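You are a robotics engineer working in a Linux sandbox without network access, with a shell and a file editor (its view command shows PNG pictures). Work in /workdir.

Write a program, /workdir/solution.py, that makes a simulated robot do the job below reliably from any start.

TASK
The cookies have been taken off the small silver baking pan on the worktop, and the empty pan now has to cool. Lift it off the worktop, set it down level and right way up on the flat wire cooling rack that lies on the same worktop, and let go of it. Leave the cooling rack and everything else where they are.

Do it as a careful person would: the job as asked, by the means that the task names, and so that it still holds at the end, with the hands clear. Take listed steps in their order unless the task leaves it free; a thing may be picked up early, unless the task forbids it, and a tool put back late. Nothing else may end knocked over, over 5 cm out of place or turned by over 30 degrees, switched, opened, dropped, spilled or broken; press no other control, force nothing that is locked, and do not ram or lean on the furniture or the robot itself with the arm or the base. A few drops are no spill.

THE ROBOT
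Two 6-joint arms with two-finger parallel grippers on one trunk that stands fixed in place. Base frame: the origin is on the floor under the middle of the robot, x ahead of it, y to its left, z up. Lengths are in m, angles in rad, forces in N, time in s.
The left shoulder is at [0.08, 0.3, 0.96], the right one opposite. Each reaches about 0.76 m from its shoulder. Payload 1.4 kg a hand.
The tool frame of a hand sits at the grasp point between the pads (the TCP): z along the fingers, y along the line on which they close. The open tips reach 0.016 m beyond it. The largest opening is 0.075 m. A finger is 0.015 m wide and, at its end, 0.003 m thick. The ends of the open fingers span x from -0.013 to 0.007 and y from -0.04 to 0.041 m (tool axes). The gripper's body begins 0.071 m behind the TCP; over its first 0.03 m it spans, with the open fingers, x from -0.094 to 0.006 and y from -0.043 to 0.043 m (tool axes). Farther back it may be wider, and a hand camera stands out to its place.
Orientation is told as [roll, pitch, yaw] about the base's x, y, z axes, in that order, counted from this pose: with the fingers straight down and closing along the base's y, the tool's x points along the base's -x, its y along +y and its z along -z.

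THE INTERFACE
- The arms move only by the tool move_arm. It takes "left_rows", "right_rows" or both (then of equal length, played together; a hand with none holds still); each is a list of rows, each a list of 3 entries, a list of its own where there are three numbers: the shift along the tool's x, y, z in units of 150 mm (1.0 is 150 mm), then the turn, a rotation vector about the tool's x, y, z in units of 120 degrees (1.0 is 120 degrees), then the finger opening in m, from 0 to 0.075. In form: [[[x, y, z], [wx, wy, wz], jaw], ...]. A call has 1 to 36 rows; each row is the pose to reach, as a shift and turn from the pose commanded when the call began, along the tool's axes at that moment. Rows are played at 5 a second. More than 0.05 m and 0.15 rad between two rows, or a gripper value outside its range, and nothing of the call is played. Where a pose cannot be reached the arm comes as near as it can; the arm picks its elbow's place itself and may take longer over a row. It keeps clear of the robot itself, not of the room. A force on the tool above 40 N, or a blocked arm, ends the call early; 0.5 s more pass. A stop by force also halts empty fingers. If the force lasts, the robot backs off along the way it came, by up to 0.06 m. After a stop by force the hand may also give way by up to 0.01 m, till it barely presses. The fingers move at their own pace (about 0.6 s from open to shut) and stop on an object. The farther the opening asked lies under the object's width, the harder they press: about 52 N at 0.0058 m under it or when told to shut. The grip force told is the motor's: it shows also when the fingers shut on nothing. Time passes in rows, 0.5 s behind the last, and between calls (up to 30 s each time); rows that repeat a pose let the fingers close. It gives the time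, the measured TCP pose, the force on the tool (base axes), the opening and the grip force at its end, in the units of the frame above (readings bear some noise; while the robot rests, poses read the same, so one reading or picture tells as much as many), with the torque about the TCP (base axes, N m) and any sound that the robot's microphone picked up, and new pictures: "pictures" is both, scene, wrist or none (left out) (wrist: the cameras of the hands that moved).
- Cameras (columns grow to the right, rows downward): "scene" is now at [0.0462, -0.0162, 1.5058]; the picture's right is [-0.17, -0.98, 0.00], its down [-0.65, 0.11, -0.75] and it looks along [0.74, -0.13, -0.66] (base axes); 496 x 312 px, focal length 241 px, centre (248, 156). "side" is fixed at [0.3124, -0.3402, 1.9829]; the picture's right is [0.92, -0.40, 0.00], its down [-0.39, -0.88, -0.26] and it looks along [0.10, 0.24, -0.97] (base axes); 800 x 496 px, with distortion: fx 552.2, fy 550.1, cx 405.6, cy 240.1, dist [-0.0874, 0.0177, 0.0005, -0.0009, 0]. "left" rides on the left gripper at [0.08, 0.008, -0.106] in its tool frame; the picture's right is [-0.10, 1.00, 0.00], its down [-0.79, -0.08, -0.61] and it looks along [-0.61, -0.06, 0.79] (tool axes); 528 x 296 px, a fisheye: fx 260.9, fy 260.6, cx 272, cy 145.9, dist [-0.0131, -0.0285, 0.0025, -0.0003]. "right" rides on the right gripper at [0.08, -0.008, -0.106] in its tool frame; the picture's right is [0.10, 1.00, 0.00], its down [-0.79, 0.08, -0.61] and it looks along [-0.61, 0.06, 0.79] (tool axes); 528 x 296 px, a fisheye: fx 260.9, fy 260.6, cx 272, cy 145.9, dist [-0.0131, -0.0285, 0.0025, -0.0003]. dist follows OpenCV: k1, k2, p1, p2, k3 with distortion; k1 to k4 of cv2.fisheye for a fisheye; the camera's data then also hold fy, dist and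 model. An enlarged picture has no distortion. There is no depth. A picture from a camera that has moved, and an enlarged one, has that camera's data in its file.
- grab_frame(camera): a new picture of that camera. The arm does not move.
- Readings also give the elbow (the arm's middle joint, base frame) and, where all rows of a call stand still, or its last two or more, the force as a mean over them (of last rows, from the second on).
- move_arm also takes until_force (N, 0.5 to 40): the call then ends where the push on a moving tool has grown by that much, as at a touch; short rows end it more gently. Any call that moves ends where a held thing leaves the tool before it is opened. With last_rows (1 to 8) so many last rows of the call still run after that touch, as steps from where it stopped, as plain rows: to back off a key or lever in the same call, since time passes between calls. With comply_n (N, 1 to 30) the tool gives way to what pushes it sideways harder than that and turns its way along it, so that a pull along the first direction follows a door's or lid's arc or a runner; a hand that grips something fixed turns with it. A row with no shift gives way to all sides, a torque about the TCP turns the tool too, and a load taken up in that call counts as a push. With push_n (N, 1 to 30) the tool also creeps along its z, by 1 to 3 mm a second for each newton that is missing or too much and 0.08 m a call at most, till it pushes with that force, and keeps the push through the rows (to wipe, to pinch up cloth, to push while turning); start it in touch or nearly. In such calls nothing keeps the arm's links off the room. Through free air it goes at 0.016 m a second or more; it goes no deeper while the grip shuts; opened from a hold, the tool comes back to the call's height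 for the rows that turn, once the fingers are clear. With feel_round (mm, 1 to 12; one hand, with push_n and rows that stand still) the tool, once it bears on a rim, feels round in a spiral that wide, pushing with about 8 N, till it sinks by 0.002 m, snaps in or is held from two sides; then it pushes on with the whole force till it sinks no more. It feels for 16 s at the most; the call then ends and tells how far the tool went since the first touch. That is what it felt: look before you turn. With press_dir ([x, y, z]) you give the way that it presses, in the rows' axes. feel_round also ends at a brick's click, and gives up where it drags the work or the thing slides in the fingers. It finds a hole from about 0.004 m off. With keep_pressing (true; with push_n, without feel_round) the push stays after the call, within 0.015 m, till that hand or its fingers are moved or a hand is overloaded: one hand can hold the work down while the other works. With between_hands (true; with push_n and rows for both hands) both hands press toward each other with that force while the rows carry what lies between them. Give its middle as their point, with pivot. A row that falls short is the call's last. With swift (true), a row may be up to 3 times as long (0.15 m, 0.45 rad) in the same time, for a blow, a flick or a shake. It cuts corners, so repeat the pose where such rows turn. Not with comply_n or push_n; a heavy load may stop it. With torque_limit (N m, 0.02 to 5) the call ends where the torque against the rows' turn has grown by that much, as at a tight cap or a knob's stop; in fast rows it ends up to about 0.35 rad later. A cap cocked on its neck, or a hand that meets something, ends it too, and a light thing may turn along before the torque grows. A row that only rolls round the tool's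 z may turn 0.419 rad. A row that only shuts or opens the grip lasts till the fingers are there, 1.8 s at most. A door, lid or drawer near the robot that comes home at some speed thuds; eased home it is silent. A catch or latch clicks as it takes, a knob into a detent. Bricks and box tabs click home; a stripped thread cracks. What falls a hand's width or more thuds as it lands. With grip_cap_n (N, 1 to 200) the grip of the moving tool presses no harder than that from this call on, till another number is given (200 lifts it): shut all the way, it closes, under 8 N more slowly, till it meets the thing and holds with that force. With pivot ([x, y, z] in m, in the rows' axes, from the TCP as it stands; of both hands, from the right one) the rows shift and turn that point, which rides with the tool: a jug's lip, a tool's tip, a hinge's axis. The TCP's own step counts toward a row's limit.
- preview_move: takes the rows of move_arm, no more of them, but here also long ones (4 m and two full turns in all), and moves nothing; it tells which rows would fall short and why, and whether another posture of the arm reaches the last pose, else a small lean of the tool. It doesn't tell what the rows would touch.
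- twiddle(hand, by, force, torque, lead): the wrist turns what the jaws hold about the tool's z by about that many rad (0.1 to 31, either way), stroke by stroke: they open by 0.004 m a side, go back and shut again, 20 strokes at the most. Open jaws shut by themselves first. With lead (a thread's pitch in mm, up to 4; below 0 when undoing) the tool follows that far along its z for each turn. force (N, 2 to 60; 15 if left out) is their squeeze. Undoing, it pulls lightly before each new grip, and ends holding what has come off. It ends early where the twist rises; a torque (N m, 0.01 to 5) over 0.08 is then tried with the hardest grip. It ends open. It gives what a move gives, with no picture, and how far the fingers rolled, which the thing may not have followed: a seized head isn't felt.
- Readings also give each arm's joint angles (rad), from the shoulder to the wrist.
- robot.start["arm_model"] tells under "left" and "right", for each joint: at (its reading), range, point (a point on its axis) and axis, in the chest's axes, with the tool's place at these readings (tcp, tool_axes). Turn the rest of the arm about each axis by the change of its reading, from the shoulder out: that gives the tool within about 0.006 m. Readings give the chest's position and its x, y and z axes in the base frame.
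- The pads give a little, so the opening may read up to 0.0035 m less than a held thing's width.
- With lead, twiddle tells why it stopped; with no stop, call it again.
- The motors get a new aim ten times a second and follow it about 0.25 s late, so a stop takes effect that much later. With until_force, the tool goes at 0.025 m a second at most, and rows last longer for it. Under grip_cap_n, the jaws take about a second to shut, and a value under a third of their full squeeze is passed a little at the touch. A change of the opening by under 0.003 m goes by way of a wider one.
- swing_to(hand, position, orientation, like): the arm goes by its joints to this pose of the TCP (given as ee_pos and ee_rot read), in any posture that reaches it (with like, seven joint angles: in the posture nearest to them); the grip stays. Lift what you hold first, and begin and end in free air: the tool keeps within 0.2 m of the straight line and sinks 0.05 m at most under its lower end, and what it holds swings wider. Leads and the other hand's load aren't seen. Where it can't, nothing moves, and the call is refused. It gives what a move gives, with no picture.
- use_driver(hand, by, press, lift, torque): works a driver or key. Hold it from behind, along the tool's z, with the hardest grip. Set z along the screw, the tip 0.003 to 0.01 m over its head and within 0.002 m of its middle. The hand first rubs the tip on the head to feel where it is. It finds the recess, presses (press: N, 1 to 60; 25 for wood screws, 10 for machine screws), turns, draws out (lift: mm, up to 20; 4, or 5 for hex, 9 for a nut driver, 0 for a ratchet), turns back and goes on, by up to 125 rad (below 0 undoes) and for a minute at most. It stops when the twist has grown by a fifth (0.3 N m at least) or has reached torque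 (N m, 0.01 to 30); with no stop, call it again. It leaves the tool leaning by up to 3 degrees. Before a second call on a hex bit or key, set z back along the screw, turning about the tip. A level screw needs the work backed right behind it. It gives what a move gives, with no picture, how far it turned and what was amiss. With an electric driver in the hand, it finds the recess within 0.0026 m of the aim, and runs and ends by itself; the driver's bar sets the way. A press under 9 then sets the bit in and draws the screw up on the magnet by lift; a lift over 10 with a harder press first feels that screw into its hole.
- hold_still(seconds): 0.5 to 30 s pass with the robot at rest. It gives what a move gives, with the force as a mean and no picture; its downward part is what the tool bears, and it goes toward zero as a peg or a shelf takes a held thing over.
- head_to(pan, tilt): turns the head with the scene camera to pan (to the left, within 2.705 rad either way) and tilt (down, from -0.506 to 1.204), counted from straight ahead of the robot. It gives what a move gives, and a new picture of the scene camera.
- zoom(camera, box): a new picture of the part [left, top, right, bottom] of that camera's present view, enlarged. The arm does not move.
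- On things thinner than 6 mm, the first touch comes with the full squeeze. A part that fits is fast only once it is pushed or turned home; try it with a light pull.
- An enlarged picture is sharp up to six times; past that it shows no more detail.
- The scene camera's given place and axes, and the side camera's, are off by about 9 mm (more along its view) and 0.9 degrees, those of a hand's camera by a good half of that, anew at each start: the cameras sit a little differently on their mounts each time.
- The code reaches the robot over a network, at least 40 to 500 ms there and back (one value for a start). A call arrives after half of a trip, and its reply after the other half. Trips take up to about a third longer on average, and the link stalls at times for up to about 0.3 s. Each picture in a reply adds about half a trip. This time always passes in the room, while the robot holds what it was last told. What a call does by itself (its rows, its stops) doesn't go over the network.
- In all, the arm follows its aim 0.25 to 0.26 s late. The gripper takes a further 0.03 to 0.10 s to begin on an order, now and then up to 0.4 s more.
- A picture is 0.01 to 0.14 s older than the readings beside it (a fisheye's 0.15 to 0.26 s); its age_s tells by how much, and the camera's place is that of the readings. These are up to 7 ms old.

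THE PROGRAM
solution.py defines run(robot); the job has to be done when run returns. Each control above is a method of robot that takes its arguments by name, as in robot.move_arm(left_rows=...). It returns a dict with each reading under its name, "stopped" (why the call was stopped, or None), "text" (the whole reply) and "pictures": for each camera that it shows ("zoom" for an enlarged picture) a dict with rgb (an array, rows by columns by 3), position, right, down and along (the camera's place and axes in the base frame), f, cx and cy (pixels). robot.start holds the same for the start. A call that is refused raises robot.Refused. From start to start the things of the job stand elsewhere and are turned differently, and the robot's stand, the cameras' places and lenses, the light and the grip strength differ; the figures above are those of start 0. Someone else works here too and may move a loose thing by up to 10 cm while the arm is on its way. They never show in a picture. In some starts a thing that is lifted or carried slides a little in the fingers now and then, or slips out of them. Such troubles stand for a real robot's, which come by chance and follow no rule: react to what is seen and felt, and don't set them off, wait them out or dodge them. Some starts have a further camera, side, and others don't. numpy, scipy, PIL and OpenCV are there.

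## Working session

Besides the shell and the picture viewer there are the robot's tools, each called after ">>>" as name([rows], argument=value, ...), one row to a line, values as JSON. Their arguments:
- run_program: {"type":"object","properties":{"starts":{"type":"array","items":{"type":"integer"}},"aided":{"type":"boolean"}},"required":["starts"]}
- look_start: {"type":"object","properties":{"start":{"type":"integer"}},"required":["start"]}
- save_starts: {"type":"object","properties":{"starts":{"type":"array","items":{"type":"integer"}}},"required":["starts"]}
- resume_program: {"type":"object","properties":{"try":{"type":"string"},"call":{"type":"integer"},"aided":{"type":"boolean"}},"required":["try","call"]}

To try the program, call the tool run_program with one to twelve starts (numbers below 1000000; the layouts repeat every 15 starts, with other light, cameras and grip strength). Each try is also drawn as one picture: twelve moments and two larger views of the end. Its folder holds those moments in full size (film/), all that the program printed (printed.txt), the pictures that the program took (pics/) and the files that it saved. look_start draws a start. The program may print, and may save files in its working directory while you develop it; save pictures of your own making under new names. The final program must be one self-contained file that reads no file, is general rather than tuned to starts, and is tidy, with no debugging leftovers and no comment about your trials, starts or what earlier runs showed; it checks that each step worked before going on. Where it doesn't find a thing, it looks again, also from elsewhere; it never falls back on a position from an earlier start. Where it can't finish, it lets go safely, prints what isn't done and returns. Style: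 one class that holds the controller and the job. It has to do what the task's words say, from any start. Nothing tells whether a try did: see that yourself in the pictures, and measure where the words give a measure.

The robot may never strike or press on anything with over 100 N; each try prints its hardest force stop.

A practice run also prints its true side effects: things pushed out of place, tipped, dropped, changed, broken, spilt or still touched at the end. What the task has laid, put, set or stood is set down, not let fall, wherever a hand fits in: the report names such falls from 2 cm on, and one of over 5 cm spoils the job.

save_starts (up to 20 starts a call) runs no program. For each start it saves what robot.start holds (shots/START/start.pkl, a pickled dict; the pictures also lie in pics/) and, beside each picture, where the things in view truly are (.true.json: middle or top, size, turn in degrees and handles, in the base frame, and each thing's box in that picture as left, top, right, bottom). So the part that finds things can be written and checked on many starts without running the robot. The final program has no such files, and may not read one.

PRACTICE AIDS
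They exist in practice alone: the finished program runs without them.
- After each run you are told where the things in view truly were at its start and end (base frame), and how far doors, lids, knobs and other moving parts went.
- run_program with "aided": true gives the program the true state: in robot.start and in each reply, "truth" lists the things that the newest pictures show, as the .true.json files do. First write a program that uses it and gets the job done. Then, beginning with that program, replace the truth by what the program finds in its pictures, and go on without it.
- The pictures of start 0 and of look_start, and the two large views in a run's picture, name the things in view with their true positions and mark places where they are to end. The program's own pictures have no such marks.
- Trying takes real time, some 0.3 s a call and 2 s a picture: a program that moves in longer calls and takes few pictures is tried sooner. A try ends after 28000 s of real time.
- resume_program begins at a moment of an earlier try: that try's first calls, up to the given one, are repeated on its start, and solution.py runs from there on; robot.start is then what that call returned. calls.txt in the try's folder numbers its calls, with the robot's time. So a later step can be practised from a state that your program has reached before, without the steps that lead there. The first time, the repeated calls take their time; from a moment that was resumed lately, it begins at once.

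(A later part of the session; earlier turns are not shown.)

View /workdir/runs/016_start17/film.png

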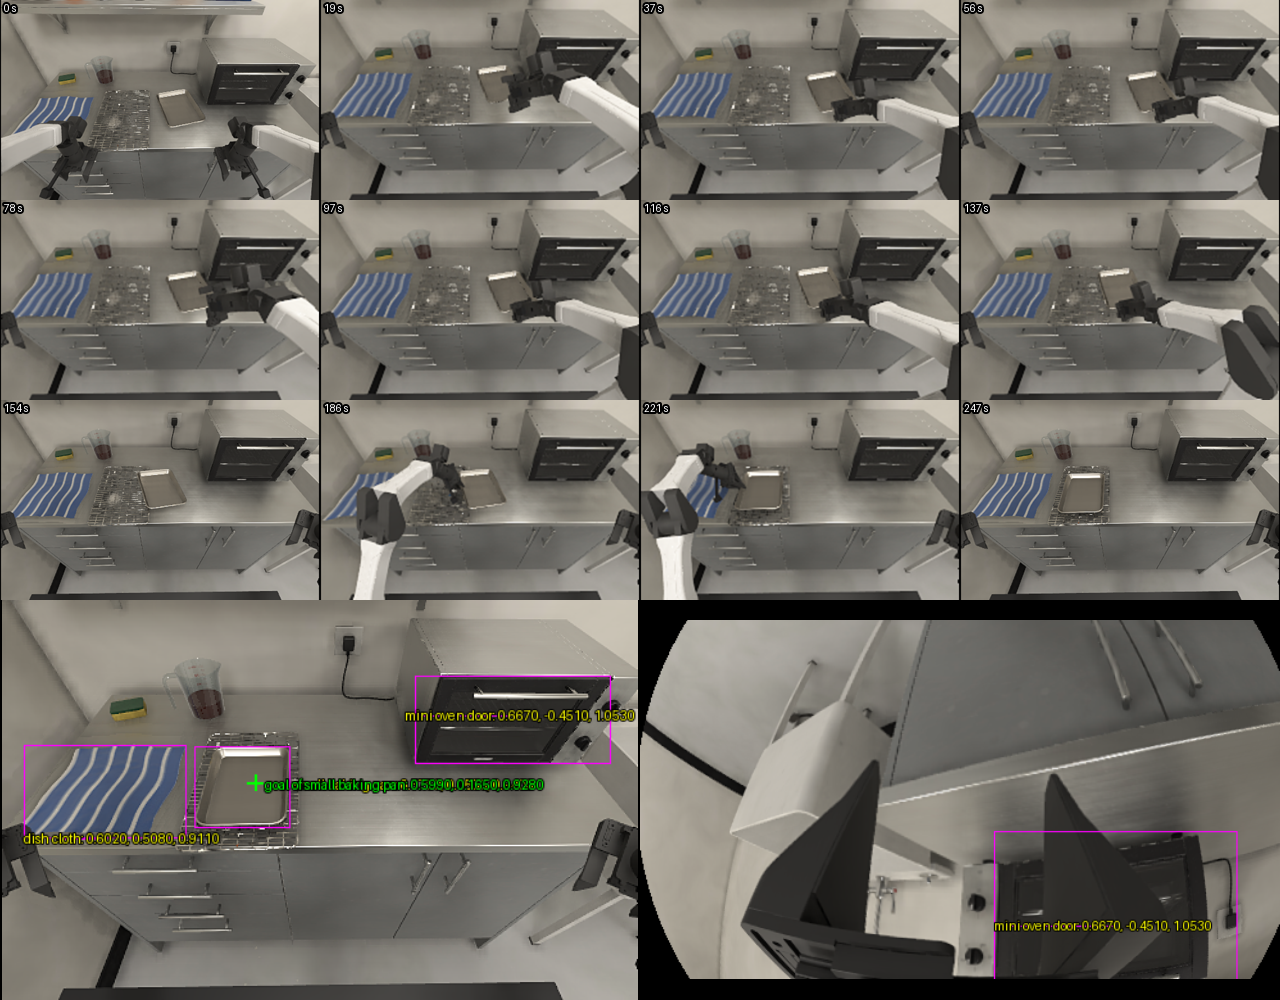

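```bash
cd /workdir; wc -l dev/main.py; cat dev/main.py
```

```text
781 dev/main.py
"""Lift the small baking pan off the worktop and set it down level on the cooling rack.

Poses are 4 x 4 matrices in the base frame. The pan's origin is the middle of its underside,
the rack's the middle of its top; x runs along the long side of each.
"""
import itertools

import cv2
import numpy as np
from scipy.ndimage import gaussian_filter1d
from scipy.spatial.transform import Rotation

UP = np.array([0.0, 0.0, 1.0])
HANDS = {"left": 1, "right": -1}

WORKTOP = 0.91
RACK_HALF, RACK_HEIGHT, WIRE_PITCH = np.array([0.20, 0.13]), 0.018, 0.0126
RIM_HALF, RIM_CORNER, RIM_HEIGHT = np.array([0.1278, 0.0978]), 0.0278, 0.0228
FLOOR_HALF, FLOOR_CORNER, FLOOR_HEIGHT = np.array([0.113, 0.0825]), 0.012, 0.0015
WALL_SLOPE = np.radians(30)

# The pinched rim acts as a hinge: the fingers go in at one angle to the pan's upright, and
# the lifted pan sinks until its wall rests on the lower fingertip at a larger one.
GRIP_ANGLE, HANG_ANGLE, HANG_LIMIT = np.radians([37, 42, 58])
NOSE_UP = np.radians(1)
# Room between pan and rack on the way; it grows, as the arm's readings drift along the way.
CLEARANCE, END_CLEARANCE = 0.02, 0.027

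# Edge of one shut finger as its camera sees it, and the hand's outermost points (tool frame).
FINGER = np.array([[4.8, 17.3, -32.4], [4.8, 10.6, -17.4], [4.8, 6.4, -2.4], [6.3, 2.5, 13.6],
                   [6.3, 0, 13.6], [-6.6, 0, 13.6], [-22.2, 0.4, -4.4], [-37.2, 0.5, -27.4]]) / 1000
HULL = np.array([[x, side * y, z] for side in (1, -1) for x, y, z in (
    (0, 0.04, 0.016), (-0.094, 0.043, -0.071), (0.006, 0.043, -0.071), (0.10, 0.025, -0.11),
    (-0.09, 0.04, -0.2), (0, 0.04, -0.2))])

CELL = 0.002  # of a top view
BIN = 0.0005  # of a brightness profile across an edge
# Weights of edge strength by bins inward: a round wire, a soft crease, a wire with no more outside it.
WIRE = {-12: -0.1, -9: -0.1, -4: 0.3, -2: 0.133, 0: 0.133, 2: 0.133, 4: 0.3, 9: -0.1, 12: -0.1}
CREASE = {-14: -0.06, -10: -0.06, -3: 0.15, -1: 0.15, 1: 0.15, 3: 0.15, 10: -0.06, 14: -0.06}
LAST_WIRE = {**WIRE, -22: -0.15, -27: -0.15}
HELD_DOUBT = (0.003, 0.0025, 0.0045), (0.03, 0.04, 0.015)  # shift and turn: across the jaws, along the rim, along the fingers
CLEAR_FIT, FAIR_FIT, WEAK_FIT = 0.36, 0.31, 0.27  # quality needed of a thing that is sought, followed, held


def frame(shift=(0, 0, 0), turn=(0, 0, 0)):
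    """Pose(s) from shift(s) and rotation vector(s)."""
    shift, turn = np.broadcast_arrays(np.asarray(shift, float), np.asarray(turn, float))
    pose = np.zeros(shift.shape[:-1] + (4, 4))
    pose[..., :3, :3] = Rotation.from_rotvec(turn.reshape(-1, 3).copy()).as_matrix().reshape(turn.shape + (3,))
    pose[..., :3, 3] = shift
    pose[..., 3, 3] = 1
    return pose


def between(start, end):
    """Shift and rotation vector, in base axes, that lead from one pose to another."""
    turn = end[..., :3, :3] @ np.swapaxes(start[..., :3, :3], -1, -2)
    return end[..., :3, 3] - start[..., :3, 3], Rotation.from_matrix(turn).as_rotvec()


def apply(pose, points):
    return points @ np.swapaxes(pose[..., :3, :3], -1, -2) + pose[..., None, :3, 3]


def unit(vectors):
    return vectors / np.linalg.norm(vectors, axis=-1, keepdims=True)


def heading(pose):
    return np.arctan2(pose[1, 0], pose[0, 0])


def levelled(pose, height):
    """The level pose with this one's place and heading, at a given height."""
    return frame((*pose[:2, 3], height), UP * heading(pose))


def tilt(pose):
    return np.arccos(min(1.0, pose[2, 2]))


class PanToRack:
    """Finds pan and rack with the head, and grips, carries and lands the pan by a hand's camera."""

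    def __init__(self, robot):
        self.robot = robot
        self.now = robot.start
        self.scene = robot.start["pictures"]["scene"]
        self.random = np.random.default_rng(0)
        self.worktop = WORKTOP  # as the head sees it
        self.rim = self.outline(RIM_HALF, RIM_CORNER, RIM_HEIGHT)
        self.floor = self.outline(FLOOR_HALF, FLOOR_CORNER, FLOOR_HEIGHT)
        self.border = self.outline(RACK_HALF - 0.002, 0.018, -0.002)
        self.pan_model, self.rack_model = [(self.rim, WIRE), (self.floor, CREASE)], [(self.border, LAST_WIRE)]
        self.aim = {hand: self.tool(hand)[:3, :3] for hand in HANDS}
        self.mount = {hand: self.camera_offset(hand) for hand in HANDS}
        self.failures = []  # hand, kind of wall and lean of the grips that came to nothing
        self.hand = None  # the hand at work
        self.wall = None  # the gripped point of the rim in the pan's frame, x outward
        self.twist = None  # the tool in the frame of the fingers' way in
        self.pan = None  # the pan as last seen
        self.rack = None  # the rack by the arm's readings
        self.held = None  # the pan in the tool's frame while it is gripped
        self.slant = None  # how a truly level pan appears by the arm's readings

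    # ---------------------------------------------------------------- the job

    def run(self):
        trouble = "the pan does not lie level and wholly on the rack"
        try:
            for attempts_left in range(12, -1, -1):
                for hand in HANDS:
                    self.park(hand)
                pan, rack = self.survey()
                spare = self.room_on_rack(pan, rack)
                if spare > (0.003 if attempts_left > 2 else -0.02):
                    print("Done: the pan lies level on the cooling rack and the hands are clear.")
                    return
                if attempts_left:
                    choice = self.choose_grip(pan, rack)
                    try:
                        self.transfer(pan, rack)
                    except (RuntimeError, self.robot.Refused) as error:
                        print(f"Starting afresh: {error}.")
                        self.failures.append(choice)
                    finally:
                        self.let_go()
        except (RuntimeError, self.robot.Refused) as error:
            trouble = error
        print(f"Not done: the pan has not been set down on the cooling rack as asked ({trouble}).")

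    def transfer(self, pan, rack):
        """Grip the pan and bring it to just above its place on the rack."""
        self.approach(pan)
        self.pinch()
        # The arm's readings are a little off. The pan at rest shows by how much.
        own_tilt, read_tilt = (np.linalg.inv(levelled(pose, pose[2, 3])) @ pose for pose in (pan, self.pan))
        self.slant = np.linalg.inv(own_tilt) @ read_tilt if tilt(pan) > 0.035 else read_tilt
        offset = self.pan[:3, 3] - pan[:3, 3]
        offset[:2] *= min(1, 0.035 / np.linalg.norm(offset[:2]))
        self.rack = frame(offset) @ rack
        self.held = np.linalg.inv(self.tool(self.hand)) @ self.pan
        self.lift()
        for leg in range(4):
            moved = self.moved_rack(frame(-offset) @ self.pan, frame(-offset) @ self.rack)
            if moved is not None:
                self.rack = frame(offset) @ moved
            elif leg:
                break
            end = self.carry()
        self.bear(levelled(end, self.rack[2, 3] + 0.012) @ self.slant, 2, 0.005)

    def room_on_rack(self, pan, rack):
        """How far the rim stays inside the rack's edge; minus infinity unless the pan is level."""
        if tilt(pan) > np.radians(3.5):
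            return -np.inf
        rim = apply(np.linalg.inv(rack) @ pan, self.rim[0].reshape(-1, 3))
        return (RACK_HALF - np.abs(rim[:, :2])).min()

    def resting_height(self, pan, rack):
        """How high above the worktop the pan's middle lies: on it, on the rack or aslant on both."""
        base = apply(pan, self.floor[0].reshape(-1, 3))
        over_rack = (np.abs(apply(np.linalg.inv(rack), base)[:, :2]) < RACK_HALF - 0.005).all(1)
        if tilt(pan) < np.radians(2.5):
            return RACK_HEIGHT * (over_rack.mean() > 0.4)
        return (over_rack * RACK_HEIGHT - (base[:, 2] - base[:, 2].mean())).max()

    # ---------------------------------------------------------------- handling the pan

    def grip_pose(self, angle=GRIP_ANGLE, back=0.0):
        """The tool in the pan's frame, astride the rim or drawn back from it."""
        return self.wall @ frame(turn=(0, angle, 0)) @ frame(UP * back) @ self.twist

    def fingers(self):
        """The fingers' angle to the pan, and how far they are outside, along and back from the rim."""
        way = np.linalg.inv(self.pan @ self.wall) @ self.tool(self.hand) @ np.linalg.inv(self.twist)
        return (np.arctan2(way[0, 2], way[2, 2]), *(way[:3, 3] @ way[:3, :3]))

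    def approach(self, pan):
        """Close in on the rim, looking for it anew after every step."""
        self.pan = pan
        self.travel(self.hand, frame(UP * 0.02) @ pan @ self.grip_pose(back=0.09), 0.075, "wrist")
        self.sight(0.018, 0.05)
        for back, jaw, slack in ((0.07, 0.075, 0.012), (0.045, 0.05, 0.007), (0.028, 0.03, 0.003)):
            for _ in range(5):
                self.glide(self.pan @ self.grip_pose(back=back), jaw, 0.015)
                self.sight(0.008, 0.025)
                _, outside, along, _ = self.fingers()
                if abs(outside) < slack and abs(along) < 2 * slack:
                    break
        if abs(outside) > 0.008 or abs(along) > 0.015:
            raise RuntimeError("the hand does not line up with the rim")

    def pinch(self):
        """Slide the fingers down both sides of the wall as far as they go, and shut them."""
        hand, stalls = self.hand, 0
        for _ in range(12):
            back = self.fingers()[3]
            if back < -0.006 or stalls == 3:
                break
            before = self.tool(hand)
            step = 0.008 if back > 0.01 else 0.004
            self.glide(self.pan @ self.grip_pose(back=back - step), 0.022 if back > 0.008 else 0.016, 0.004)
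            self.sight()
            stalls += between(before, self.tool(hand))[0] @ before[:3, 2] < 0.3 * step
        if self.fingers()[3] > 0.008:
            raise RuntimeError("the fingers do not get down the pan's wall")
        self.drive(hand, np.array([self.tool(hand)] * 4), 0.0, "wrist")
        if not self.gripping():
            raise RuntimeError("the fingers shut without the rim between them")
        self.sight()

    def gripping(self):
        return 0.003 < self.now[self.hand + "_finger_gap"] < 0.014

    def hinge(self, angle):
        """A turn of the pan about the gripped rim that raises its free side."""
        return self.wall @ frame(turn=(0, angle, 0)) @ np.linalg.inv(self.wall)

    def carried(self, level):
        """A level pose of the pan as the hand is to bear it: with its free side a little up."""
        return level @ self.slant @ self.hinge(NOSE_UP)

    def lift(self):
        """Raise the pan straight up, turning the hand as the pan settles in the fingers."""
        start = self.pan
        self.bear(self.carried(levelled(start, start[2, 3] + 0.02)) @ self.hinge(0.03), 1)
        if not self.bear(self.carried(levelled(start, self.rack[2, 3] + CLEARANCE)), 8):
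            raise RuntimeError("the pan does not come up level")

    def carry(self):
        """Take the pan over the rack in short steps, each from a checked height; gives the end pose."""
        start = levelled(self.pan, self.rack[2, 3] + CLEARANCE)
        _, end = self.choose_place(start, self.rack, self.slant @ np.linalg.inv(self.held))
        path = self.route(start, end, 100)
        travelled = np.linalg.norm(np.diff(apply(path, self.rim[0][:, 0]), axis=0), axis=2).max(1).cumsum()
        # The first step is short, as the arm settles when its joints begin to turn.
        first = min(0.015, travelled[-1])
        for mark in np.linspace(first, travelled[-1], int(np.ceil((travelled[-1] - first) / 0.04)) + 1):
            goal = self.carried(path[np.searchsorted(travelled, mark - 1e-9) + 1])
            if not self.bear(goal, 5):
                raise RuntimeError("the pan cannot be kept level and clear of the rack")
        return end

    def bear(self, goal, tries, slack=0.025):
        """Steer the held pan to a pose; tells whether it has got there, high and level enough."""
        for _ in range(tries):
            self.glide(goal @ np.linalg.inv(self.held), 0.0, 0.012)
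            self.check_hold()
            error = np.linalg.inv(goal) @ self.pan
            sag, miss = -apply(error, self.floor[0][:, 0])[:, 2].min(), np.hypot(*error[:2, 3])
            if sag < 0.007 and tilt(error) < 0.07 and miss < slack:
                return True
        return sag < 0.011 and miss < 0.04

    def check_hold(self):
        if not self.gripping():
            raise RuntimeError("the pan has slipped out of the fingers")
        self.sight()
        angle, _, along, back = self.fingers()
        if angle > HANG_LIMIT or back > 0.009 or abs(along) > 0.025:
            raise RuntimeError("the pan is sliding in the fingers")

    def set_down(self):
        """Lower the pan in short steps until the hand no longer follows, because the pan rests."""
        stalls = 0
        for step in range(30):
            before = self.tool(self.hand)[2, 3]
            self.nudge(-0.005 * UP, -0.02 * (step < 4) * (self.pan @ self.wall)[:3, 1], 0.0)
            stalls = stalls + 1 if before - self.tool(self.hand)[2, 3] < 0.0015 else 0
            if not self.gripping() or self.now["stopped"]:
                return
            # The joints also stick where they turn back, so a short stall has to be confirmed by sight.
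            if stalls >= 7 or (stalls >= 2 and step >= 3 and self.seen_lying()):
                return

    def seen_lying(self):
        """Whether the held pan's whole floor shows at the height of what is under it."""
        self.look_again()
        try:
            self.sight()
        except RuntimeError:
            return False
        floor = apply(np.linalg.inv(self.rack) @ self.pan @ np.linalg.inv(self.slant), self.floor[0][:, 0])
        over_rack = (np.abs(floor[:, :2]) < RACK_HALF).all(1).any()
        return floor[:, 2].max() < 0.016 - (0 if over_rack else RACK_HEIGHT)

    def let_go(self):
        """Set down what is held, open the fingers and draw them back out of the pan."""
        hand = self.hand
        if self.held is not None and self.gripping():
            self.set_down()
        self.held = None
        if self.now[hand + "_finger_gap"] < 0.015:
            self.drive(hand, np.array([self.tool(hand)] * 3), 0.018, strict=False)
        start = self.tool(hand)
        way_out = (start @ np.linalg.inv(self.twist))[:3, 2]
        for distance, jaw in ((0.02, 0.02), (0.045, 0.03), (0.09, 0.05)):
            self.nudge(start[:3, 3] + way_out * distance - self.tool(hand)[:3, 3], np.zeros(3), jaw)

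    # ---------------------------------------------------------------- planning

    def choose_grip(self, pan, rack):
        """Pick the hand, the wall and the tool's lean that reach both the pan and the rack best."""
        start = levelled(pan, rack[2, 3] + CLEARANCE)
< truncated lines 309-527 >
            self.hide(view, np.vstack([first + cube, second + cube]))
        score, seen = self.scan(view, rack[2, 3], self.rate_rack)
        before, _ = self.scan(view, rack[2, 3], self.rate_rack, rack)
        return seen if score > max(0.015, before + 0.01) else None

    def sight(self, shift_doubt=0.004, turn_doubt=0.015):
        """Measure the pan near its last place with the working hand's camera, taking a second picture if need be."""
        pivot = self.wall @ frame(turn=(0, HANG_ANGLE, 0))
        for again in (False, True):
            if again:
                self.look_again()
            if self.held is None:  # it may have been pushed, or the readings are far off
                guess, least = self.pan, FAIR_FIT
                tries = [(guess, shift_doubt, turn_doubt)]
                tries += [(guess @ frame(0.025 * way), 0.018, 0.05) for way in (*pivot[:3, :3].T, *-pivot[:3, :3].T)]
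            else:  # it may have slid down the fingers and swung about the rim
                guess, least = self.tool(self.hand) @ self.held, WEAK_FIT
                tries = [(guess @ self.hinge(-sink), *HELD_DOUBT) for sink in (0, -0.08, 0.08, 0.16, 0.24, 0.32)]
            view = self.hand_view(self.hand)
            poses, qualities = map(np.array, zip(*(self.fit(view, self.pan_model, *each, pivot) for each in tries)))
            qualities[1:] -= 0.03  # what is not expected needs more proof
            qualities -= 2 * np.linalg.norm((poses - guess)[:, :3, 3], axis=1)
            if qualities.max() > least:
                self.pan = poses[qualities.argmax()]
                if self.held is not None:
                    self.held = np.linalg.inv(self.tool(self.hand)) @ self.pan
                return
        raise RuntimeError("the pan is not where it was")

    def look_again(self):
        self.now = dict(self.robot.hold_still(seconds=0.5), pictures=self.robot.grab_frame(camera=self.hand)["pictures"])

    def hand_view(self, hand):
        """The newest picture of a hand's camera, from its true place and with the gripper blanked out."""
        tool, picture = self.tool(hand), self.now["pictures"][hand]
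        picture = dict(picture, position=picture["position"] + tool[:3, :3] @ self.mount[hand])
        image = self.brightness(picture)
        height, width = image.shape
        blank = np.zeros(image.shape, np.uint8)
        finger = np.vstack([[[0.005, 0.031, -0.058], [0.005, 0.027, -0.05]], FINGER, [[-0.07, 0, -0.07]]])
        for side in (1, -1):
            edge = self.project(picture, apply(tool, (finger + (0, self.now[hand + "_finger_gap"] / 2, 0)) * (1, side, 1)))
            cv2.fillPoly(blank, [np.vstack([edge, (edge[-1, 0], height), (edge[0, 0], height)]).astype(np.int32)], 1)
        row, column = np.indices(image.shape)
        palm = self.project(picture, apply(tool, np.array([[0.005, 0, -0.06]])))[0, 1]
        blank[(row > palm) & (np.abs(column - width / 2) < 0.285 * width)] = 1
        blank[np.hypot(column - picture["cx"], row - picture["cy"]) > picture["f"]] = 1
        image[cv2.dilate(blank, np.ones((7, 7), np.uint8)) > 0] = np.nan
        return picture, image

    def camera_offset(self, hand):
        """How far a hand's camera sits from its stated place (tool axes), from the fingers in its picture."""
        tool, picture = self.tool(hand), self.now["pictures"][hand]
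        image = cv2.GaussianBlur(self.brightness(picture), (0, 0), 1.0)
        slopes = cv2.Sobel(image, cv2.CV_32F, 1, 0) / 8, cv2.Sobel(image, cv2.CV_32F, 0, 1) / 8
        corners = FINGER + (0, self.now[hand + "_finger_gap"] / 2, 0)
        points, ways = [], []
        for side, index in itertools.product((1, -1), range(len(corners) - 1)):
            first, second = corners[index:index + 2] * (1, side, 1)
            count = 8 if np.linalg.norm(second - first) > 0.014 else 4
            points += [first + (second - first) * (k + 0.5) / count for k in range(count)]
            ways += [side * unit(second - first)] * count
        points, ways = np.array(points), np.array(ways)
        way = unit(self.project(picture, apply(tool, points + 1e-4 * ways)) - self.project(picture, apply(tool, points)))
        offset = np.zeros(3)
        for reach, step in ((12, 0.0015), (5, 0.0003)):
            offsets = offset + step * (np.indices((2 * reach + 1,) * 3).reshape(3, -1).T - reach)
            pixels = self.project(picture, apply(tool, points - offsets[:, None]))
            across = np.nan_to_num(self.sample(slopes[1], pixels) * way[:, 0] - self.sample(slopes[0], pixels) * way[:, 1])
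            scores = (across / (np.abs(across) + 0.06)).mean(1)
            offset = offsets[scores.argmax()]
        return offset if scores.max() > 0.4 else np.zeros(3)

    # ---------------------------------------------------------------- pictures

    @staticmethod
    def brightness(picture):
        return np.log(picture["rgb"].astype(np.float32).mean(2) + 20)

    @staticmethod
    def project(picture, points):
        rays = points - picture["position"]
        x, y, z = (rays @ np.asarray(picture[axis]) for axis in ("right", "down", "along"))
        if picture.get("model") == "fisheye":
            radius = np.hypot(x, y) + 1e-12
            angle = np.arctan2(radius, z)
            scale = angle * np.polyval([*picture["dist"][3::-1], 1], angle ** 2) / radius
        else:
            scale = 1 / np.maximum(z, 0.02)
        return np.stack([picture["f"] * scale * x + picture["cx"],
                         picture.get("fy", picture["f"]) * scale * y + picture["cy"]], axis=-1)

    @staticmethod
    def sample(image, pixels):
        grid = (pixels.reshape(len(pixels), -1, 2) - 0.5).astype(np.float32)
        return cv2.remap(image, grid, None, cv2.INTER_LINEAR, borderValue=np.nan).reshape(pixels.shape[:-1])

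    def hide(self, view, points):
        cv2.fillConvexPoly(view[1], cv2.convexHull(self.project(view[0], points).astype(np.int32)), np.nan)

    def without(self, view, pan):
        if pan is not None:
            self.hide(view, apply(pan, np.vstack([self.rim[0][:, 0], self.floor[0][:, 0]]) * (1.06, 1.08, 1)))
        return view

    def scan(self, view, height, rate, near=None):
        """The best rated place and heading in a top view at this height, anywhere or near a given pose."""
        picture, image, place = view
        size = 400
        middle = (size - 1) / 2
        rows, columns = (np.indices((size, size)) - middle) * CELL
        top = self.sample(image, self.project(picture, np.stack([columns + place[0], rows + place[1], 0 * rows + height], -1)))
        best = -np.inf, None
        for yaw in np.radians(np.arange(0, 180, 2)):
            if near is not None and abs(np.sin(yaw - heading(near))) > 0.08:
                continue
            turn = cv2.getRotationMatrix2D((middle, middle), np.degrees(yaw), 1)
            scores = np.nan_to_num(rate(cv2.warpAffine(top, turn, (size, size), borderValue=np.nan)), nan=-1)
            axes = frame((*place[:2], height), UP * yaw)
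            if near is not None:
                x, y, _ = (np.linalg.inv(axes) @ near)[:3, 3]
                scores[np.hypot(columns - x, rows - y) > 0.014] = -1
            at = np.unravel_index(scores.argmax(), scores.shape)
            if scores[at] > best[0]:
                best = scores[at], axes @ frame((columns[at], rows[at], 0))
        return best

    @staticmethod
    def lines(top, order, level):
        """Strength, from 0 to 1, of edges (order 1) or thin lines (order 2) across x and across y."""
        run = np.ones((9, 1), np.float32) / 9
        across_x = np.abs(cv2.filter2D(cv2.Sobel(top, cv2.CV_32F, order, 0, ksize=1), -1, run))
        across_y = np.abs(cv2.filter2D(cv2.Sobel(top, cv2.CV_32F, 0, order, ksize=1), -1, run.T))
        return across_x / (across_x + level), across_y / (across_y + level)

    @staticmethod
    def box_mean(values, length, width, least=None):
        """Mean over a box: of its seen cells if these make up the least share, else with unseen ones as 0."""
        box = int(length / CELL / 2) * 2 + 1, int(width / CELL / 2) * 2 + 1
        seen = np.isfinite(values)
        mean = cv2.blur(np.where(seen, values, 0).astype(np.float32), box, borderType=cv2.BORDER_CONSTANT)
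        if least is None:
            return mean
        share = cv2.blur(seen.astype(np.float32), box, borderType=cv2.BORDER_CONSTANT)
        return np.where(share > least, mean / np.maximum(share, least), np.nan)

    def rate_pan(self, top):
        """A pan is four straight edges round a plain floor."""
        across_x, across_y = self.lines(top, 1, 0.1)
        ends, flanks = self.box_mean(across_x, 0.006, 0.14, 0.5), self.box_mean(across_y, 0.2, 0.006, 0.5)
        along, across = np.rint(RIM_HALF / CELL).astype(int)
        sides = np.array([np.roll(ends, along, 1), np.roll(ends, -along, 1),
                          np.roll(flanks, across, 0), np.roll(flanks, -across, 0)])
        return (sides.mean(0) + sides.min(0)) / 2 - 1.5 * self.box_mean(np.maximum(across_x, across_y), 0.19, 0.13, 0.5)

    def rate_rack(self, top):
        """A rack is a rectangle filled with thin lines, most of them crosswise."""
        across_x, across_y = self.lines(top, 2, 0.04)
        wires = 0.7 * self.box_mean(across_x, WIRE_PITCH, CELL, 0.7) + 0.3 * self.box_mean(across_y, CELL, WIRE_PITCH, 0.7)
        return self.box_mean(wires - 0.3, *(2 * RACK_HALF))

    @staticmethod
    def outline(half, radius, height):
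        """A rounded rectangle in short pieces of 8 points: points, outward normals, each piece's side."""
        points, normals, sides = [], [], []
        for side in range(4):
            out, along = np.roll(half, side)
            pieces = round(2 * (along - radius) / 0.025)
            run = ((np.arange(8 * pieces) + 0.5) / (4 * pieces) - 1) * (along - radius)
            edge = np.stack([0 * run + out, run, 0 * run + height], 1)
            normal = np.tile([1.0, 0, 0], (len(run), 1))
            sides += [side] * pieces
            if radius > 0.015:
                arc = frame(turn=np.outer((np.arange(16) + 0.5) * np.pi / 32, UP))[:, :3, 0]
                edge = np.vstack([edge, (out - radius, along - radius, height) + radius * arc])
                normal = np.vstack([normal, arc])
                sides += [side, (side + 1) % 4]
            turn = frame(turn=UP * side * np.pi / 2)
            points.append(apply(turn, edge))
            normals.append(apply(turn, normal))
        return np.vstack(points).reshape(-1, 8, 3), np.vstack(normals).reshape(-1, 8, 3), np.array(sides)

    def evidence(self, view, model, pose, span):
        """For each piece of a model: how well it shows at each sideways offset, its place, and that way."""
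        picture, image = view[:2]
        pad = 28
        offsets = np.arange(-round(span / BIN) - pad, round(span / BIN) + pad + 1) * BIN
        tables, places, ways = [], [], []
        for curve, weights in model:
            points, normals = apply(pose, curve[0]), curve[1] @ pose[:3, :3].T
            rays = points - picture["position"]
            way = unit(np.cross(np.cross(pose[:3, 2], normals), rays))
            slope = np.gradient(self.sample(image, self.project(
                picture, points[:, :, None] + way[:, :, None] * offsets[:, None])), axis=2)
            slope[rays @ picture["along"] < 0.02] = np.nan
            seen = np.isfinite(slope)
            slope = np.where(seen, slope, 0).sum(1) / np.maximum(seen.sum(1), 1)
            pixel = np.linalg.norm(rays, axis=2).mean(1) / picture["f"] / BIN
            edge = np.abs([gaussian_filter1d(row, max(0.6, size / 2)) * max(size, 1.5) for row, size in zip(slope, pixel)])
            edge = np.where(seen.mean(1) > 0.55, edge / (edge + 0.035), np.nan)
            if weights is CREASE:  # it shows only where the wall above it faces the camera
                wall = pose[:3, 2] * np.sin(WALL_SLOPE) - normals.mean(1) * np.cos(WALL_SLOPE)
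                edge[(wall * unit(rays.mean(1))).sum(1) > -0.2] = np.nan
            tables.append(sum(weight * np.roll(edge, -k, 1) for k, weight in weights.items())[:, pad:-pad])
            places.append(points.mean(1))
            ways.append(unit(way.mean(1)))
        return np.vstack(tables), np.vstack(places), np.vstack(ways)

    def fit(self, view, model, guess, shift_doubt, turn_doubt, pivot=np.eye(4)):
        """Fit a model to a picture near a guess, with doubts in the axes of a pivot on it; gives pose and quality."""
        doubt = np.hstack([np.full(3, shift_doubt), np.full(3, turn_doubt)])
        pose, change = guess, np.zeros(6)
        for span in (min(0.04, 1.5 * doubt[:3].max() + 0.3 * doubt[3:].max()), 0.01, 0.005):
            table, places, ways = self.evidence(view, model, pose, span)
            shown = np.isfinite(table).any(1)
            if shown.sum() < 6:
                return guess, 0.0
            inward = np.linalg.inv(guess @ pivot)
            places, ways = apply(inward, places) - change[:3], ways @ inward[:3, :3].T
            effect = np.hstack([ways, np.cross(places, ways)])[shown] * doubt / BIN
            change = change + doubt * self.search(np.nan_to_num(table[shown], nan=0.08), effect, change / doubt)
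            pose = guess @ pivot @ frame(change[:3], change[3:]) @ np.linalg.inv(pivot)
        return pose, self.judge(self.evidence(view, model, pose, 0)[0][:, 0], model[0][0][2])

    @staticmethod
    def judge(scores, sides):
        """How well the outermost curve shows, as a whole and on its weakest side."""
        scores = scores[:len(sides)]
        shown = np.isfinite(scores)
        each = [scores[shown & (sides == side)].mean() for side in range(4) if (shown & (sides == side)).sum() >= 3]
        return min(scores[shown].mean(), min(each) + 0.16) if shown.sum() >= 9 else 0.0

    def search(self, table, effect, prior):
        """The small motion, in units of its doubt, that puts most pieces on their edges (narrowing random search)."""
        middle, pieces = table.shape[1] // 2, np.arange(len(table))
        stiffness = 6 * effect.T @ effect / len(effect)

        def scatter(count, size):
            return self.random.multivariate_normal(np.zeros(6), np.linalg.inv(stiffness / size ** 2 + np.eye(6)), count)

        def ranked(motions, scores):
            bins = np.clip(np.rint(motions @ effect.T + middle).astype(int), 0, 2 * middle)
            return motions[np.argsort(0.25 * ((motions + prior) ** 2).sum(1) - scores[pieces, bins].sum(1))]

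        motions, size = scatter(6000, 0.6 * middle), 0.25 * middle
        while size > 0.6:
            blurred = gaussian_filter1d(table, size / 2, axis=1)
            blurred[:, [0, -1]] = 0
            motions = ranked(motions, blurred)[:300]
            motions = np.vstack([motions, np.repeat(motions, 19, 0) + scatter(300 * 19, size)])
            size *= 0.7
        return ranked(motions, table)[0]


def run(robot):
    PanToRack(robot).run()
```

```bash
cd /workdir; cat dev/wrap.py; cat dev/abort.py; cat dev/brief.py; ls runs | tail -20
```

```text
# ===== practice wrapper =====
import pickle, time, traceback, sys
LOG = []
class Rec:
    def __init__(s, robot): s.r = robot; s.start = robot.start; s.Refused = robot.Refused
    def __getattr__(s, name):
        f = getattr(s.r, name)
        def g(**kw):
            stack = [fr.name for fr in traceback.extract_stack() if hasattr(PanToRack, fr.name)]
            try: out = f(**kw)
            except s.Refused as e:
                LOG.append(dict(kind='refused', name=name, kw=kw, stack=stack, err=str(e))); raise
            LOG.append(dict(kind='call', name=name, kw=kw, stack=stack, r={**LOG[-1]['r'], **out} if name == 'grab_frame' else out)); return out
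        return g
def spy(name):
    f = getattr(PanToRack, name); static = isinstance(PanToRack.__dict__[name], staticmethod)
    def g(self, *a, **k):
        t = time.process_time(); out = None
        try:
            out = f(*a, **k) if static else f(self, *a, **k); return out
        finally:
            e = dict(kind=name, cpu=time.process_time() - t, out=out, hand=self.hand, wall=self.wall, twist=self.twist, pan=self.pan, held=self.held, slant=self.slant, rack=self.rack,
                     args=[a[0][0], len(a[1]), *a[2:]] if name == 'fit' else list(a) if name in ('fit', 'judge', 'bear', 'moved_rack', 'transfer', 'carry', 'room_on_rack') else None)
            if name in ('sight', 'pinch'): e['fingers'] = self.fingers()
            LOG.append(e)
    g.__name__ = 'spy'; setattr(PanToRack, name, g)
for n in ('fit', 'judge', 'sight', 'survey', 'choose_grip', 'bear', 'moved_rack', 'scan', 'carry', 'room_on_rack', 'pinch', 'seen_lying'): spy(n)
def run(robot):
    LOG.clear(); LOG.append(dict(kind='start', r=robot.start))
    try:
        job = PanToRack(Rec(robot)); LOG[0]['mount'] = job.mount; job.run()
    except Exception: traceback.print_exc(file=sys.stdout)
    finally: pickle.dump(LOG, open('log.pkl', 'wb'))

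# forced early set-down once, at a pseudo-random overlap with the rack, to practise the recovery
_ch = PanToRack.check_hold
def _check(self):
    _ch(self)
    if not getattr(self, '_done', False):
        want = np.random.default_rng(int(abs(self.robot.start['right_ee_pos'][1]) * 1e5)).uniform(0.03, 0.4)
        fl = apply(np.linalg.inv(self.rack) @ self.pan, self.floor[0].reshape(-1, 3))
        share = (np.abs(fl[:, :2]) < RACK_HALF).all(1).mean()
        if share > want:
            self._done = True; raise RuntimeError('forced abort at overlap %.2f' % share)
PanToRack.check_hold = _check
from show import *; import glob
def brief(run):
    L=load(run); js=[]; last=None; q=None; Q=[]; feet=[]; fing=[]; n=0
    def flush():
        if Q:
            a=np.array(Q); s='   wrist q min %.2f %.2f %.2f'%tuple(a[:,:3].min(0))
            if fing: f=np.array(fing); s+=' | held a %.0f..%.0f bk %.0f..%.0f al %.0f gf %.0f looks %d'%(f[:,0].min(),f[:,0].max(),f[:,3].min(),f[:,3].max(),np.abs(f[:,2]).max(),gf,len(f))
            if feet: s+=' | carry foot %d..%d tilt<=%d; last foot %d'%(min(f[0] for f in feet),max(f[0] for f in feet),max(f[1] for f in feet),lastfoot)
            print(s)
        Q.clear(); feet.clear(); fing.clear()
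    print(run)
    for i,e in enumerate(L):
        k=e['kind']
        if k=='call' and e['name'] in('move_arm','grab_frame'):
            last=e
            if e['r']['stopped']: print('  ',i,'STOPPED',e['stack'][2:],e['r']['stopped'])
        elif k=='refused': print('  ',i,'REFUSED',e['stack'],e['err'])
        elif k=='judge':
            js.append((e['out'],qual(*e['args']))); q0=q; q=js[-1][1]
        elif k=='sight':
            q=max(js,key=lambda x:x[0])[1] if js else q; js.clear(); Q.append(q); t=thing(last['r'],'small baking pan')
            if e['held'] is not None:
                fing.append(np.array(e['fingers'])*[57.3,1e3,1e3,1e3]); gf=last['r'][e['hand']+'_grip_force']
                if len(fing)>1 and fing[-1][0]-fing[-2][0]>4 and 'lift' not in last['stack']: print('  ',i,'SLIDE a %.0f -> %.0f'%(fing[-2][0],fing[-1][0]),'foot',t and t['foot_top_z'][0])
                if t: lastfoot=round((t['foot_top_z'][0]-0.91)*1e3)
                if t and 'carry' in last['stack']: feet.append((lastfoot,t['tilt']))
        elif k=='survey' and e['out']:
            js.clear(); flush(); p,r=e['out']; rel=np.linalg.inv(r)@p
            print('  ',i,'survey pan',(p[:3,3]*1e3).round(),'rel',(rel[:2,3]*1e3).round(),'%.0f tilt %.1f'%(np.degrees(heading(rel)),np.degrees(tilt(p))),'q %.2f %.2f | %.2f %.2f'%(*q0[:2],*q[:2]),end=' ')
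        elif k=='room_on_rack': print('room %.0f'%(e['out']*1e3))
        elif k=='choose_grip': print('   grip',e['hand'],'long' if abs(e['wall'][1,3])>.05 else 'short','lean %.0f'%np.degrees(np.arccos(-e['twist'][2,2])))
        elif k=='moved_rack':
            sc=np.array([x['out'][0] for x in L[i-2:i]])*100
            if e['out'] is not None or sc[0]-sc[1]>0.4: print('  ',i,'moved_rack',sc,(L[i-2]['out'][1][:2,3]-e['args'][1][:2,3])*1e3,'MOVED' if e['out'] is not None else '')
    flush()
for a in sys.argv[1:]:
    for run in sorted(glob.glob('runs/%s*'%a)): brief(run)
013_start11
013_start12
013_start13
013_start14
013_start6
014_start12
014_start16
014_start20
014_start23
014_start24
014_start6
015_start17
015_start18
015_start19
015_start21
015_start29
016_start17
016_start18
016_start19
016_start29
```

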